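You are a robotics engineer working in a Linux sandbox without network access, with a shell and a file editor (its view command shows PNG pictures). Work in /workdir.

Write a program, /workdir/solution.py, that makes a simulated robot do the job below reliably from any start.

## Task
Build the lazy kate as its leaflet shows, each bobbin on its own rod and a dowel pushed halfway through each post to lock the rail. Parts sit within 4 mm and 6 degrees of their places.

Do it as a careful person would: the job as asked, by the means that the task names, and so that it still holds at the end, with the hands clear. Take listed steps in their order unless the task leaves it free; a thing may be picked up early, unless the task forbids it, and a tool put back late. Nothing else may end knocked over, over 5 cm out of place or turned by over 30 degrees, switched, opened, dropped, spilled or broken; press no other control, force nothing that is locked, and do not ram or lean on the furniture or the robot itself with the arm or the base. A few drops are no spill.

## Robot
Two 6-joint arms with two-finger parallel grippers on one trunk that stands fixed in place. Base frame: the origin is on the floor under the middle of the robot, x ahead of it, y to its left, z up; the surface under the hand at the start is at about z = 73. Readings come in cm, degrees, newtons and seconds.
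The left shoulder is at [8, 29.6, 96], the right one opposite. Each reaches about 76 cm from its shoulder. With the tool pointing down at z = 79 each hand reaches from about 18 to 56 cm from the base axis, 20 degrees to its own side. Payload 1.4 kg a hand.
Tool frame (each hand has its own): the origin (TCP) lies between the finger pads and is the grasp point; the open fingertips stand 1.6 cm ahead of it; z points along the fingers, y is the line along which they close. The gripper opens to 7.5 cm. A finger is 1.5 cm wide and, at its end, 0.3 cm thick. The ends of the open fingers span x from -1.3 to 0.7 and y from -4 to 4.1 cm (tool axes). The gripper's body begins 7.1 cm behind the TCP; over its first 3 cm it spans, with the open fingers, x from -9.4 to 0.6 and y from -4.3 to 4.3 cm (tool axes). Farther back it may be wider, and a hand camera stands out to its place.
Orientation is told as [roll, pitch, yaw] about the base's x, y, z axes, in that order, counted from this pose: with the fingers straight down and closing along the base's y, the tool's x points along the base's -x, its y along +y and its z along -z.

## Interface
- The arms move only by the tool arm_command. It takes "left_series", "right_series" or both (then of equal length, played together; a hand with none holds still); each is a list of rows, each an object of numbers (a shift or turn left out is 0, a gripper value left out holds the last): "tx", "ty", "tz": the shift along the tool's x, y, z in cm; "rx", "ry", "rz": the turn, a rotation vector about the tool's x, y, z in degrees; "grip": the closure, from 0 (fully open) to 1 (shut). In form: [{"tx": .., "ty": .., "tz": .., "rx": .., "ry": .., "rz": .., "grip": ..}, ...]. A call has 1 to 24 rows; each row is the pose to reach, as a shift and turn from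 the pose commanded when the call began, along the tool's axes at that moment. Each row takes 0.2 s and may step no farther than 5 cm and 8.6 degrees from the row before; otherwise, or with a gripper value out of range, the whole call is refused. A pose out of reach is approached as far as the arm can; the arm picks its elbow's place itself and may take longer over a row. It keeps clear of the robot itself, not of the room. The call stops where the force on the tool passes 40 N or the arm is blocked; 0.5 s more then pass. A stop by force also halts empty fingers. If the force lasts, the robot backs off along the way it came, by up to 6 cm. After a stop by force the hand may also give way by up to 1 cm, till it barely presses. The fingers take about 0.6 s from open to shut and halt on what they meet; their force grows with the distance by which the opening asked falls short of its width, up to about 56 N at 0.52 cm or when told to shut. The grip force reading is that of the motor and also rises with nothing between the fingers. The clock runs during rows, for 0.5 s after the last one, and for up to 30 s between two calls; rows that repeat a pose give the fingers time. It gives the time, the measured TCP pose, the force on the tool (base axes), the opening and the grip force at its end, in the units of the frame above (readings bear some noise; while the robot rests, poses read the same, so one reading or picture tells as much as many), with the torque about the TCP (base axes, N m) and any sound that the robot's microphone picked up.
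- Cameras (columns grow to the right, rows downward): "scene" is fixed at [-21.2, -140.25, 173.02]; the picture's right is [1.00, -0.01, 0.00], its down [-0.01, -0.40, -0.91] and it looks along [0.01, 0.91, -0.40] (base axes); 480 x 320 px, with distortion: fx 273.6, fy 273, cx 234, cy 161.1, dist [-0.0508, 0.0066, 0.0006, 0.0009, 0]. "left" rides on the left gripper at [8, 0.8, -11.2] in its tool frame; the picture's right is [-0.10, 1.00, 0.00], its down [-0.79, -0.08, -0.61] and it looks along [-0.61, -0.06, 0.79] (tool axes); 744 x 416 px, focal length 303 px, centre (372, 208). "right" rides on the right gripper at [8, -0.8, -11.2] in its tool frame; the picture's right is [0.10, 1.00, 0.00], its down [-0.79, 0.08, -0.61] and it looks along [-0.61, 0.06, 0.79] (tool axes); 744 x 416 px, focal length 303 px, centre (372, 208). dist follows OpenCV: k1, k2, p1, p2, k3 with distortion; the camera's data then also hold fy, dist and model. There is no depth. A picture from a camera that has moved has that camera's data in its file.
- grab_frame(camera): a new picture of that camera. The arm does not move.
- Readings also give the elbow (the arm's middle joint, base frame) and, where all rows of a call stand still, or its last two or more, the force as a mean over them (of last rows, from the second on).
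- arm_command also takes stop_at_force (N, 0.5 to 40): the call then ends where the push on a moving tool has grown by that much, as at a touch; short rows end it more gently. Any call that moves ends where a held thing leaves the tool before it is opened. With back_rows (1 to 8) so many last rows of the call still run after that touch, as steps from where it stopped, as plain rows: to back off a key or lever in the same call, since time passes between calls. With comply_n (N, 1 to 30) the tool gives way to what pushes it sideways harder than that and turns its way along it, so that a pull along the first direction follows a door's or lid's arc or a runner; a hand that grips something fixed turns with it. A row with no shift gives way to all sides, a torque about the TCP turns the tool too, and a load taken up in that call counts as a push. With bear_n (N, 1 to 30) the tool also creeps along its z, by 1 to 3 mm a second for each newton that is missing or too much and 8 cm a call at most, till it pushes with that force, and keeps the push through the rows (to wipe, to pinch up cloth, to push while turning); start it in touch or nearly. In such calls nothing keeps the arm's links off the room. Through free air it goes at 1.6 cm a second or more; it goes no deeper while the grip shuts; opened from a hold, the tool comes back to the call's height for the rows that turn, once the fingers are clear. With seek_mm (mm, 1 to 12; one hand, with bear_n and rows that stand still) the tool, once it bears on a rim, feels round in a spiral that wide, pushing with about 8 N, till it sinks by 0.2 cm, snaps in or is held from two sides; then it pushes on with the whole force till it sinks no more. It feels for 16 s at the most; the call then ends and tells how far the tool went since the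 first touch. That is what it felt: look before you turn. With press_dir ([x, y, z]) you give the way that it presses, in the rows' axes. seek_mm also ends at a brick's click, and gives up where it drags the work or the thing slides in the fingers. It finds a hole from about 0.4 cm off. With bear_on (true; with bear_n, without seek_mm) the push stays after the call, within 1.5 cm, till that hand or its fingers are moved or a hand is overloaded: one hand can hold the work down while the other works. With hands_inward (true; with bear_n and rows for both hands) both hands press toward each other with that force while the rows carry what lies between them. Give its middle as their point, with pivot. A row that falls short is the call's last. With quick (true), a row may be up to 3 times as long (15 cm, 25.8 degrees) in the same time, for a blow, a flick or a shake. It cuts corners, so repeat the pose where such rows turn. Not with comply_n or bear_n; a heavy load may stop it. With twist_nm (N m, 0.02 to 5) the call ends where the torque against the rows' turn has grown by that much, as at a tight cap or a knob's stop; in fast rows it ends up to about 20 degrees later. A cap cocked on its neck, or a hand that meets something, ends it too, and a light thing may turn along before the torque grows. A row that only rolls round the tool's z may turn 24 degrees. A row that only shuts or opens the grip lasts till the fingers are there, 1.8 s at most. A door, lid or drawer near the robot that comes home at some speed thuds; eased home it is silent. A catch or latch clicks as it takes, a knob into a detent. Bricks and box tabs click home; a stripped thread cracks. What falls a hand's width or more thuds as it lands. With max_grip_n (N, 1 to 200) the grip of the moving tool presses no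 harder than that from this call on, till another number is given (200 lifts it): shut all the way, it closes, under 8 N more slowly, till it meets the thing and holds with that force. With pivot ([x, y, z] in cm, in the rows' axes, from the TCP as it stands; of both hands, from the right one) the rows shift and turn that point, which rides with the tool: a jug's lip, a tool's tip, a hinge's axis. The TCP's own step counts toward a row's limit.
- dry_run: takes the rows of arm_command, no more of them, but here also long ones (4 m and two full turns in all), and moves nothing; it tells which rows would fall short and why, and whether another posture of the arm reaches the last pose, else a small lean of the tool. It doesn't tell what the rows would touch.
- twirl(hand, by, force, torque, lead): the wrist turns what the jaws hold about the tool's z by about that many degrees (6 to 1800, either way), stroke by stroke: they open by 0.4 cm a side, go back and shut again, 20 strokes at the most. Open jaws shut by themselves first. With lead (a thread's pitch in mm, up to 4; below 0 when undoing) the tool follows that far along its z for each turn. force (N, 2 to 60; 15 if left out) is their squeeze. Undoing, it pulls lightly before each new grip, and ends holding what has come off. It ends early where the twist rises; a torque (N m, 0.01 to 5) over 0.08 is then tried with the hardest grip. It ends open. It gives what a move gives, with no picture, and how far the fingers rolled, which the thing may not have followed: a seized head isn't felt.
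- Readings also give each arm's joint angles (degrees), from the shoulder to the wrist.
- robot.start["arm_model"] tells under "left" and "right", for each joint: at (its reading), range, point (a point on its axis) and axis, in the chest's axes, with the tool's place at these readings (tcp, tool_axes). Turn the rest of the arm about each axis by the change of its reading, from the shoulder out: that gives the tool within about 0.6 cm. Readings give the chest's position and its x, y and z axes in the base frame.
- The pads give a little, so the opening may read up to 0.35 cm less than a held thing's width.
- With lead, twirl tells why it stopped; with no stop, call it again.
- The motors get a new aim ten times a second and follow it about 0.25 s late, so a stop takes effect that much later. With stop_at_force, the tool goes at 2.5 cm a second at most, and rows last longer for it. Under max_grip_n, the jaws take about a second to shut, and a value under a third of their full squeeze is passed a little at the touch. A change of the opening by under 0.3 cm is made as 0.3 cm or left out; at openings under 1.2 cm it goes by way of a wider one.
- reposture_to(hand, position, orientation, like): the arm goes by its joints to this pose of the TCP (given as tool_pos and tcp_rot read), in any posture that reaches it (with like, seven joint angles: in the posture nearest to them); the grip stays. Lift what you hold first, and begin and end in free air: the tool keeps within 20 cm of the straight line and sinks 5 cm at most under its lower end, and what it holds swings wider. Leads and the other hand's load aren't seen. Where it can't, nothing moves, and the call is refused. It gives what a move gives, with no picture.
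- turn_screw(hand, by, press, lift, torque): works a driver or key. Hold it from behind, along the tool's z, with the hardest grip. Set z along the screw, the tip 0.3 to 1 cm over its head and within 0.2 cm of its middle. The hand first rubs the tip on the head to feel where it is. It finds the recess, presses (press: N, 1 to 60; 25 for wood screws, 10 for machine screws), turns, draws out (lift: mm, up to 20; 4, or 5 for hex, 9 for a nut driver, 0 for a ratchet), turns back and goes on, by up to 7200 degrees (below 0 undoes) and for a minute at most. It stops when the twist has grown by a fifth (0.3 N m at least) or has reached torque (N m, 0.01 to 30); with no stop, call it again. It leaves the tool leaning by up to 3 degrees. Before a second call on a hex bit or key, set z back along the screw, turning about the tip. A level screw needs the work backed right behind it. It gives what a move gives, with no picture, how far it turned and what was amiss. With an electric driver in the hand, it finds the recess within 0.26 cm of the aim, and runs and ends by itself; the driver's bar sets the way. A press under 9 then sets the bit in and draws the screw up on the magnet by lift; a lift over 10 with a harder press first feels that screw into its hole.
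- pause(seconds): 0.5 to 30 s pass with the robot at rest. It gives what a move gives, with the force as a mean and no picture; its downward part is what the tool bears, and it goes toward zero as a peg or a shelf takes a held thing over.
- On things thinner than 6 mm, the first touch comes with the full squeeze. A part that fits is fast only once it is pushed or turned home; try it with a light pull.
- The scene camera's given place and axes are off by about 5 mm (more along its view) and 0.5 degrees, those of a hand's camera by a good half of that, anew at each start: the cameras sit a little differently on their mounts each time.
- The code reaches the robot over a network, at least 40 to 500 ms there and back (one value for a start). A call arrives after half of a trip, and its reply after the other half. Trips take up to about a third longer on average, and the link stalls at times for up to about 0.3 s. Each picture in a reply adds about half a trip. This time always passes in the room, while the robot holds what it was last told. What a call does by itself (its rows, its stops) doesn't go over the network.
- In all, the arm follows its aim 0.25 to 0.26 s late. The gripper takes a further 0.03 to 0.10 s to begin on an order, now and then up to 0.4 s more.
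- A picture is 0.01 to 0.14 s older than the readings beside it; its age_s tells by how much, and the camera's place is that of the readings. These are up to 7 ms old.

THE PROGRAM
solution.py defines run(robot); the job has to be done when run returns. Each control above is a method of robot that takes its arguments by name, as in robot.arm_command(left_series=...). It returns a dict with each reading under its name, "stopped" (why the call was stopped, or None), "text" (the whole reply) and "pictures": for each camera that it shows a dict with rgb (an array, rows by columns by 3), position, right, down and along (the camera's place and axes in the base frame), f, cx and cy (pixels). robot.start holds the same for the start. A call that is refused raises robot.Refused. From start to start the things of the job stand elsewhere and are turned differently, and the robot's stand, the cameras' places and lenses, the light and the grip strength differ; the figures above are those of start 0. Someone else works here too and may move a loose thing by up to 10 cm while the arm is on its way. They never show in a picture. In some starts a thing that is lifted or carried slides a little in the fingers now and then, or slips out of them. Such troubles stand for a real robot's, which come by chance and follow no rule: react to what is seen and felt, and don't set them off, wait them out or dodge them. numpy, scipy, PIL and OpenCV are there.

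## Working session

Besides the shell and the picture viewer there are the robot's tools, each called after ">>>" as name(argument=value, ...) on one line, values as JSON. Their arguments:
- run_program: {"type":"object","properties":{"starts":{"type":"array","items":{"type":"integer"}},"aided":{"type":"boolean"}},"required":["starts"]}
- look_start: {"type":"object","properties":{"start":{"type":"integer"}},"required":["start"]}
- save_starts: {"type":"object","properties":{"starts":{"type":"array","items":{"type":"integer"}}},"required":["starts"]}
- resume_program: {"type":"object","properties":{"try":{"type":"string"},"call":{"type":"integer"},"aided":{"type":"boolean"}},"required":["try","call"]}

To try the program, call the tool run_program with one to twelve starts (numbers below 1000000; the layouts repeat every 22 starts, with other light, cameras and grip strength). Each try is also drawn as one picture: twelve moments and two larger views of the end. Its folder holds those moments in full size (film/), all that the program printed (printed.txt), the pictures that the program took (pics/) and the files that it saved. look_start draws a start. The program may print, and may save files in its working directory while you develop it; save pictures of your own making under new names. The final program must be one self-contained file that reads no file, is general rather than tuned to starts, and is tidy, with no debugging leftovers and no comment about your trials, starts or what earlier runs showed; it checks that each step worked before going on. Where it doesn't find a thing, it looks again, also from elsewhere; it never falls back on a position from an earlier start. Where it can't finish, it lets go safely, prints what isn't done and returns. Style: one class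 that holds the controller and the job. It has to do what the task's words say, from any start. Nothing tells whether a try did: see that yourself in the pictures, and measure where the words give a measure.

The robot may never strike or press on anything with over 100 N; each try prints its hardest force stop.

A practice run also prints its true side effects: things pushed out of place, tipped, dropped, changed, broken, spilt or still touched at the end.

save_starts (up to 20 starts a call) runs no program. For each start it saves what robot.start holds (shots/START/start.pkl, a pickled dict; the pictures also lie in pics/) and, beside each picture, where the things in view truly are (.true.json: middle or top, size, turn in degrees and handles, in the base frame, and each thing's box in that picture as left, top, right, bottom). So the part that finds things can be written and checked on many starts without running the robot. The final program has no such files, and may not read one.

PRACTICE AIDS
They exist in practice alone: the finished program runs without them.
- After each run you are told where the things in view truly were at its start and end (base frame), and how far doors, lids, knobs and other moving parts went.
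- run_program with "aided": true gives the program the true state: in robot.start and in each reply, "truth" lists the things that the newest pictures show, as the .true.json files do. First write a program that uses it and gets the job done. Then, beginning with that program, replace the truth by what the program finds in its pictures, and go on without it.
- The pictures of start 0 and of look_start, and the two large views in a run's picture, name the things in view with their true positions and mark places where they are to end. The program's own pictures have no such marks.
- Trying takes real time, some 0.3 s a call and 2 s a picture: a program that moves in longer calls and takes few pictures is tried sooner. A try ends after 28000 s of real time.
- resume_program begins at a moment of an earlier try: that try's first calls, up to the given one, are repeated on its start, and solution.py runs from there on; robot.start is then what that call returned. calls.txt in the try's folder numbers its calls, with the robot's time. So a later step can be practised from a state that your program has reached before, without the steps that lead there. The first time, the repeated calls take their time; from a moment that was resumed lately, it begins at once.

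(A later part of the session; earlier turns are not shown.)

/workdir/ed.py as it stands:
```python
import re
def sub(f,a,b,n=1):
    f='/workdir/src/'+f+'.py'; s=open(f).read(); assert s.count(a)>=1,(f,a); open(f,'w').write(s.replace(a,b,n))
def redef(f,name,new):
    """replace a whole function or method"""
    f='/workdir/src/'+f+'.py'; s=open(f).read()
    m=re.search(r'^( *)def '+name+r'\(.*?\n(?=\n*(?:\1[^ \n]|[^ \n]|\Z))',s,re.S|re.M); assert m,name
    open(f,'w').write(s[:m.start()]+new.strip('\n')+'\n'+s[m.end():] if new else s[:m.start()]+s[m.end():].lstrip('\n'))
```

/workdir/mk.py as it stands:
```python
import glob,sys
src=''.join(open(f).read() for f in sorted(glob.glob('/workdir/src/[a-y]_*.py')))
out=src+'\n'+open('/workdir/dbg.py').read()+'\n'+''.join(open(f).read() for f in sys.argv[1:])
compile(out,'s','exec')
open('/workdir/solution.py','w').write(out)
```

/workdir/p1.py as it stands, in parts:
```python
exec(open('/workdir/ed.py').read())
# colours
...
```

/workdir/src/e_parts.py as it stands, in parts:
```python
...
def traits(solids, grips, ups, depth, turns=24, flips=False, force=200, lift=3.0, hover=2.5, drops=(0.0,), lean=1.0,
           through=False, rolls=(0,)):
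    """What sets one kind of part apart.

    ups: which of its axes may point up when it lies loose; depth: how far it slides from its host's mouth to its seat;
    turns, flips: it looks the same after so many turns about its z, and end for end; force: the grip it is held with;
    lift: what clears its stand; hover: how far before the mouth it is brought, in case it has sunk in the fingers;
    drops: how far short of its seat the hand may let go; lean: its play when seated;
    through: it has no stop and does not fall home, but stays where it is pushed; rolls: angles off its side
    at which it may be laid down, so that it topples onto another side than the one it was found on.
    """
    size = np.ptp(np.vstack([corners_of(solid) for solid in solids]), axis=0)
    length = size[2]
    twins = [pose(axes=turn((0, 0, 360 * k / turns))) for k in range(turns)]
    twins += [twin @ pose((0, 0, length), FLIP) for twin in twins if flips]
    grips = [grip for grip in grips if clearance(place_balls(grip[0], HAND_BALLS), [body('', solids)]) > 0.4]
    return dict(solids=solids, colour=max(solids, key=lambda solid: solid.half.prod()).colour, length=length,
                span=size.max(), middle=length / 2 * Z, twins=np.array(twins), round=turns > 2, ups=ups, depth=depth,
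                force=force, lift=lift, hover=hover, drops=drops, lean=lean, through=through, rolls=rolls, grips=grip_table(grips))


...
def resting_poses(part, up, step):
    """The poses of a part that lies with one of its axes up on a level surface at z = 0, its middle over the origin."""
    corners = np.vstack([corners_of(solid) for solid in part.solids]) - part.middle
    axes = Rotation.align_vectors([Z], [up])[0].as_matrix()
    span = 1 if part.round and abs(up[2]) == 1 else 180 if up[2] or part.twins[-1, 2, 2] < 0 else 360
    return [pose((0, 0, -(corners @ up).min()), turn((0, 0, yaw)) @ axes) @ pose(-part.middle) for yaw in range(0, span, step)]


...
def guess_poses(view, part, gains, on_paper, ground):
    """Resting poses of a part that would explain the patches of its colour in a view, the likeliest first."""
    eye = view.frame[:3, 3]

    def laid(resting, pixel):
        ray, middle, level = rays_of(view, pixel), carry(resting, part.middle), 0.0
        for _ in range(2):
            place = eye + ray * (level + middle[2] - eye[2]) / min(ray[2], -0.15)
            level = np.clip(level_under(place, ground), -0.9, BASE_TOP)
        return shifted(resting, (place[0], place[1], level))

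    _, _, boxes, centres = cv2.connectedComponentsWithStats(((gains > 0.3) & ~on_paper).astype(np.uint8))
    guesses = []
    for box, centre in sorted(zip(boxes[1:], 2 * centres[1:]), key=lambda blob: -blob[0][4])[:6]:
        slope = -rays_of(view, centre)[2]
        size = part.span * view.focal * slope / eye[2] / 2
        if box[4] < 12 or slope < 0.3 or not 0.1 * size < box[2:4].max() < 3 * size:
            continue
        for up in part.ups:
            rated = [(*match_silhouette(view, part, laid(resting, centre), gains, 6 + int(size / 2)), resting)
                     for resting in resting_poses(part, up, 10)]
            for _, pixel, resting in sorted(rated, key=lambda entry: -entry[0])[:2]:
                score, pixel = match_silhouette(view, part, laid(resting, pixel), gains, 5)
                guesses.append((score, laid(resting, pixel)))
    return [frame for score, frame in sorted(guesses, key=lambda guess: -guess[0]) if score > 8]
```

View /workdir/v/m.png

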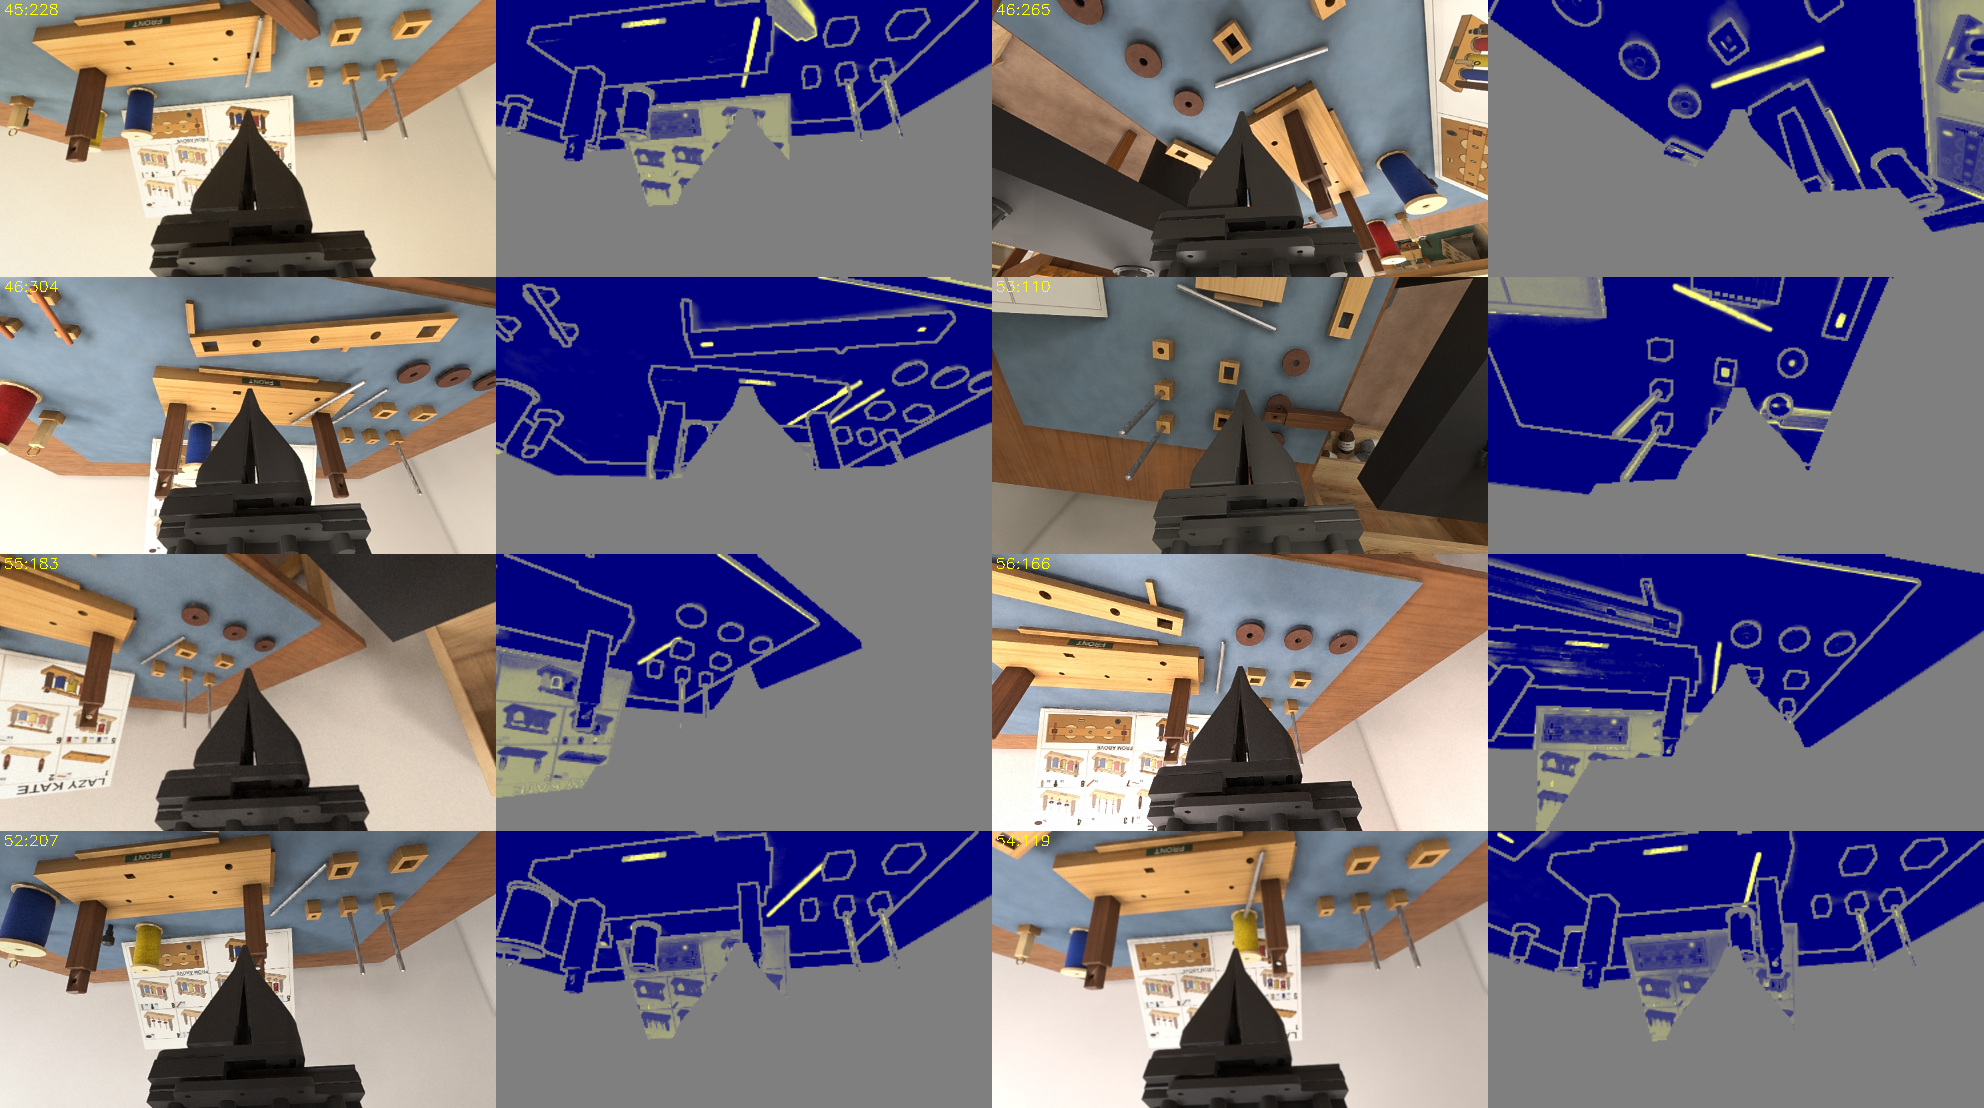

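```bash
cd /workdir && cat > /tmp/e6.py <<'EOF'
exec(open('/workdir/ed.py').read())
sub('e_parts',"for resting in resting_poses(part, up, 10)]","for resting in resting_poses(part, up, min(10, int(60 * part.width / part.span)))]")
sub('e_parts',"span=size.max(),","span=size.max(), width=np.median(size),")
EOF
python /tmp/e6.py; python mk.py; (python t38.py rod 0 > /tmp/a0.txt 2>&1 &) ; timeout 550 python t38.py rod 1 > /tmp/a1.txt 2>&1; sleep 8; cat /tmp/a0.txt /tmp/a1.txt | cut -c1-200
```

```text
45 | 228:v1.0 - | 230:v0.0 - | 233:v0.3 - | 235:v0.8 - | 237:v0.0 -
45 | 524:v1.0 3.1/3.1 | 525:v1.0 3.1/3.1 | 527:v1.0 - | 531:v1.0 0.6/3.9 | 533:v1.0 0.5/7.7
46 | 302:v0.9 - | 304:v1.0 20.5/20.8 | 306:v0.1 - | 309:v0.8 9.8/14.2 | 311:v0.8 -
47 | 119:v0.8 0.2/0.2 | 121:v0.0 - | 123:v0.0 14.0/21.9 | 124:v0.0 14.0/22.0 | 126:v0.0 11.8/21.2
47 | 232:v1.0 3.2/4.7 | 234:v1.0 2.8/3.7 | 237:v1.0 W0.1/0.3 | 240:v1.0 2.2/2.2 | 242:v0.7 1.9/1.9
48 | 176:v0.7 13.1/28.9 | 178:v0.1 - | 181:v0.8 - | 183:v0.0 - | 185:v0.0 85.8/95.7
49 | 134:v0.8 - | 136:v0.9 0.1/0.2 | 138:v0.9 0.6/0.6 | 141:v0.7 0.1/0.2 | 143:v0.8 0.1/0.1
49 | 479:v0.2 26.5/26.9 | 481:v0.0 - | 483:v0.5 0.1/0.3 | 486:v0.7 - | 488:v1.0 41.0/49.5
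50 | 189:v0.9 9.9/20.4 | 191:v0.1 - | 193:v0.0 12.7/29.3 | 195:v0.4 0.1/0.1 | 197:v0.0 -
51 | 118:v0.6 0.1/0.1 | 120:v0.4 23.2/27.9 | 122:v0.0 - | 124:v0.0 - | 126:v0.3 -
51 | 372:v1.0 W0.1/0.1 | 374:v1.0 - | 376:v1.0 0.1/2.8 | 379:v0.7 1.8/1.8 | 381:v0.7 0.1/0.3
52 | 255:v1.0 0.5/2.7 | 257:v0.4 0.3/0.6 | 259:v0.8 0.8/0.8 | 262:v0.9 0.6/0.6 | 264:v0.9 0.2/0.5
53 | 108:v0.8 14.1/28.5 | 110:v1.0 - | 112:v0.9 - | 114:v0.6 - | 116:v0.6 -
53 | 438:v0.6 - | 439:v1.0 - | 441:v0.6 - | 442:v1.0 - | 444:v0.4 1.3/17.8
54 | 295:v0.7 0.0/0.1 | 297:v0.8 - | 299:v1.0 0.0/0.1 | 301:v0.8 - | 303:v0.5 -
55 | 177:v0.6 - | 179:v0.9 0.1/0.1 | 181:v1.0 0.2/0.3 | 183:v1.0 - | 185:v0.6 -
55 | 459:v1.0 W0.0/0.3 | 461:v0.9 - | 463:v1.0 0.1/0.2 | 466:v0.7 0.1/0.4 | 468:v1.0 -
56 | 164:v0.7 0.1/0.2 | 166:v1.0 - | 168:v0.9 - | 170:v0.9 - | 173:v0.0 -
Counter({'miss': 27, 'good': 20, 'none': 15, 'false': 13, 'part': 8, 'depth': 4, 'goodW': 3})
45 | 490:v1.0 - | 492:v1.0 0.1/0.1 | 494:v0.4 0.3/0.4 | 496:v1.0 0.1/0.3 | 498:v0.9 0.5/0.7
46 | 259:v0.7 0.1/0.1 | 261:v0.2 0.2/0.2 | 263:v0.5 0.2/0.4 | 265:v1.0 13.8/22.7 | 267:v0.1 11.5/19.7
46 | 350:v1.0 10.8/11.3 | 352:v0.7 0.2/0.3 | 355:v0.7 0.1/0.1 | 358:v0.6 - | 360:v0.9 -
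47 | 162:v0.9 0.2/0.2 | 164:v1.0 0.1/0.3 | 166:v0.7 - | 168:v0.5 0.2/0.2 | 170:v0.5 3.6/3.9
48 | 102:v0.7 0.2/0.2 | 104:v1.0 - | 107:v1.0 W0.0/0.2 | 110:v1.0 W0.1/0.7 | 112:v1.0 W0.1/0.6
48 | 416:v0.8 - | 418:v0.9 1.6/2.8 | 420:v0.9 - | 423:v0.3 - | 425:v0.7 7.4/9.4
49 | 218:v0.8 1.4/1.7 | 220:v0.5 0.5/3.2 | 222:v0.5 0.7/4.6 | 225:v0.4 - | 227:v0.3 -
50 | 115:v1.0 0.3/4.4 | 117:v0.0 - | 119:v0.6 3.9/8.9 | 121:v0.2 - | 123:v1.0 1.0/6.0
50 | 224:v1.0 - | 226:v0.6 0.1/1.8 | 228:v0.0 - | 230:v0.7 0.1/1.9 | 234:v0.8 0.6/1.8
51 | 330:v1.0 0.6/5.1 | 332:v0.2 2.9/2.9 | 334:v0.7 0.2/0.5 | 336:v1.0 0.2/0.3 | 338:v1.0 -
52 | 207:v1.0 - | 209:v0.0 15.2/21.9 | 212:v0.9 - | 214:v0.8 - | 216:v0.9 0.1/0.2
52 | 323:v1.0 0.1/3.7 | 325:v1.0 0.5/3.0 | 327:v1.0 - | 329:v1.0 9.4/21.0 | 332:v0.6 5.9/6.0
53 | 373:v1.0 0.0/0.2 | 375:v0.4 0.6/0.7 | 377:v1.0 - | 379:v0.8 0.2/0.3 | 381:v0.9 -
54 | 119:v1.0 - | 121:v0.4 0.6/0.7 | 123:v0.8 - | 125:v0.2 - | 127:v0.5 0.1/0.1
54 | 366:v0.7 0.0/0.1 | 368:v0.0 44.3/52.3 | 370:v0.0 42.1/55.0 | 374:v0.0 - | 376:v0.0 -
55 | 268:v1.0 0.1/0.1 | 270:v0.2 - | 272:v0.0 13.3/18.7 | 274:v1.0 - | 276:v1.0 W0.0/0.2
56 | 121:v0.0 - | 123:v0.0 - | 125:v0.0 2.4/12.8 | 127:v0.8 - | 129:v0.8 -
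56 | 288:v1.0 2.2/2.6 | 290:v0.9 0.2/2.5 | 292:v0.8 0.1/0.1 | 294:v0.8 - | 296:v0.4 -
Counter({'good': 24, 'miss': 21, 'none': 13, 'depth': 11, 'part': 9, 'false': 8, 'goodW': 4})
```

```bash
cd /workdir && ls && wc -l src/*.py && diff -r src src_027 | head -150
```

```text
ba.py
base0.py
cams.pkl
cases.pkl
crop.py
dbg.py
dev.py
ed.py
inj.py
kin0.py
lg
lib0.py
mk.py
mkcases.py
mont.py
off.py
offlib.py
p1.py
pics
res.py
rough.py
runs
shots
show.py
show2.py
solution.py
src
src_022
src_023
src_024
src_025
src_026
src_027
start0
t1.py
t10.py
t11.py
t12.py
t13.py
t14.py
t15.py
t16.py
t17.py
t18.py
t19.py
t2.py
t20.py
t21.py
t22.py
t23.py
t24.py
t25.py
t26.py
t27.py
t28.py
t29.py
t3.py
t30.py
t31.py
t32.py
t33.py
t34.py
t35.py
t36.py
t37.py
t38.py
t39.py
t4.py
t5.py
t6.py
t7.py
t8.py
t9.py
tab.py
v
x1.py
x2.py
x3.py
x4.py
x5.py
x6.py
x7.py
xlib.py
xlib2.py
    72 src/a_geom.py
    95 src/b_model.py
   334 src/c_vision.py
   286 src/d_arm.py
   132 src/e_errors.py
   356 src/e_parts.py
   194 src/f_ctrl.py
   276 src/g_see.py
   221 src/h_grasp.py
   258 src/i_job.py
  2224 total
diff -r src/b_model.py src_027/b_model.py
8d7
<     'silver': (170, 167, 163),
diff -r src/c_vision.py src_027/c_vision.py
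12,16d11
< def colour_of(solid, frame):
<     """Steel mirrors the table while it stands, and the ceiling while it lies."""
<     return 'silver' if solid.colour == 'steel' and abs(frame[2, 2]) < 0.7 else solid.colour
< 
< 
69c64
<             reach[near[hit]], tones[near[hit]], owner[near[hit]] = enter[hit], TONES[colour_of(solid, frame)], label
---
>             reach[near[hit]], tones[near[hit]], owner[near[hit]] = enter[hit], TONES[solid.colour], label
144c139
<                                          np.tile([*TONES[colour_of(solid, frame)], label, solid.bevel], (len(edge), 1))]))
---
>                                          np.tile([*TONES[solid.colour], label, solid.bevel], (len(edge), 1))]))
301c296
<     result = SimpleNamespace(share=0.0, count=0, spread=spread, frame=frame, faint=colour_of(thing.solids[0], frame) == 'steel')
---
>     result = SimpleNamespace(share=0.0, count=0, spread=spread, frame=frame)
diff -r src/e_parts.py src_027/e_parts.py
48c48
<                 span=size.max(), width=np.median(size), middle=length / 2 * Z, twins=np.array(twins), round=turns > 2, ups=ups, depth=depth,
---
>                 span=size.max(), middle=length / 2 * Z, twins=np.array(twins), round=turns > 2, ups=ups, depth=depth,
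214,215c214,215
< def verdict(fit, fewest=16):
<     """Whether a fit shows a part to be there; None where too little of it is in view."""
---
> def verdict(part, fit, fewest=16):
>     """Whether a fit shows a part to be there; None where too little of it is in view. Steel mirrors what is near it."""
218c218
<     return bool(fit.share > (0.35 if fit.faint else 0.52))
---
>     return bool(fit.share > (0.35 if part.colour == 'steel' else 0.52))
221c221
< def is_clear(fit):
---
> def is_clear(part, fit):
223c223
<     return verdict(fit) and fit.share > (0.45 if fit.faint else 0.7)
---
>     return verdict(part, fit) and fit.share > (0.45 if part.colour == 'steel' else 0.7)
231c231
< def evidence(fit):
---
> def evidence(part, fit):
233c233
<     return fit.count * (fit.share - (0.2 if fit.faint else 0.5))
---
>     return fit.count * (fit.share - (0.2 if part.colour == 'steel' else 0.5))
296,297c296
<     on_mat, on_pine, on_paper, in_room, alike = (np.all(expected == TONES[name], -1)
<                                                  for name in ('mat', 'pine', 'paper', 'room', colour))
---
>     on_mat, on_paper, in_room, alike = (np.all(expected == TONES[name], -1) for name in ('mat', 'paper', 'room', colour))
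306c305
<     unlike_rest = np.minimum(unlike_scene, np.where(on_mat | on_pine, 0.55, np.minimum(unlike_room, 0.55)))
---
>     unlike_rest = np.minimum(unlike_scene, np.where(on_mat, 0.55, np.minimum(unlike_room, 0.55)))
350c349
<                      for resting in resting_poses(part, up, min(10, int(60 * part.width / part.span)))]
---
>                      for resting in resting_poses(part, up, 10)]
diff -r src/g_see.py src_027/g_see.py
146c146
<         there = verdict(fit) and bool(fit.share > least)
---
>         there = verdict(part, fit) and bool(fit.share > least)
159,160c159,160
<         self.note('held', 'own' if view.arm is arm else 'witness', part.name, verdict(fit), round(fit.share, 2), fit.count, twist_between(guess, fit.frame, centre))
<         if verdict(fit, 8):
---
>         self.note('held', 'own' if view.arm is arm else 'witness', part.name, verdict(part, fit), round(fit.share, 2), fit.count, twist_between(guess, fit.frame, centre))
>         if verdict(part, fit, 8):
182c182
<             if not verdict(fit) or clearance(pads, [body('', part.solids, fit.frame)]) > 0 or buried or min(twist[2], as_taken[2]) > 1:
---
>             if not verdict(part, fit) or clearance(pads, [body('', part.solids, fit.frame)]) > 0 or buried or min(twist[2], as_taken[2]) > 1:
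185c185
<             return evidence(fit) - oddness - min(strain(tool, fit.frame, other) for other in (last, pinched(tool, fit.frame, arm.grip)))
---
>             return evidence(part, fit) - oddness - min(strain(tool, fit.frame, other) for other in (last, pinched(tool, fit.frame, arm.grip)))
192c192
<             if worth(best) < evidence(kept) + 3 + 0.025 * kept.count:
---
>             if worth(best) < evidence(part, kept) + 3 + 0.025 * kept.count:
196c196
<             self.note('SLID', twist_between(arm.hold, inverse(arm.tool) @ best.frame, np.zeros(3)), round(evidence(kept)), round(worth(best)))
---
>             self.note('SLID', twist_between(arm.hold, inverse(arm.tool) @ best.frame, np.zeros(3)), round(evidence(part, kept)), round(worth(best)))
199c199
<         return any(map(verdict, fits)) or not any(map(is_absent, fits))
---
>         return any(verdict(part, fit) for fit in fits) or not any(map(is_absent, fits))
204c204
<         if is_clear(fit):
---
>         if is_clear(part, fit):
223c223
<         if is_entered(part) and verdict(self.sight_seated(part, [view])):
---
>         if is_entered(part) and verdict(part, self.sight_seated(part, [view])):
226c226
<         gains, on_paper = colour_gains(view, self.scene, part.colour.replace('steel', 'silver'))
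---
>         gains, on_paper = colour_gains(view, self.scene, part.colour)
236c236
<             score = fit.count * (fit.share - (0.3 if fit.faint else 0.6))
---
>             score = fit.count * (fit.share - (0.3 if part.colour == 'steel' else 0.6))
238c238
<             coloured = fit.faint or match_silhouette(view, part, fit.frame, gains, 1)[0] > 8
---
>             coloured = part.colour == 'steel' or match_silhouette(view, part, fit.frame, gains, 1)[0] > 8
241c241
<             if verdict(fit) and coloured and room > -0.3 and score > best:
---
>             if verdict(part, fit) and coloured and room > -0.3 and score > best:
diff -r src/i_job.py src_027/i_job.py
25c25
<                 if verdict(fit):
---
>                 if verdict(host, fit):
27c27
<                 if verdict(fit) is not False:
---
>                 if verdict(host, fit) is not False:
134c134
<         part.found = bool(verdict(best))
---
>         part.found = bool(verdict(part, best))
146c146
<             sure = is_clear(self.sight_seated(part, views)) and way @ part.doubt[:3, :3] @ way < 0.15 ** 2
---
>             sure = is_clear(part, self.sight_seated(part, views)) and way @ part.doubt[:3, :3] @ way < 0.15 ** 2
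```

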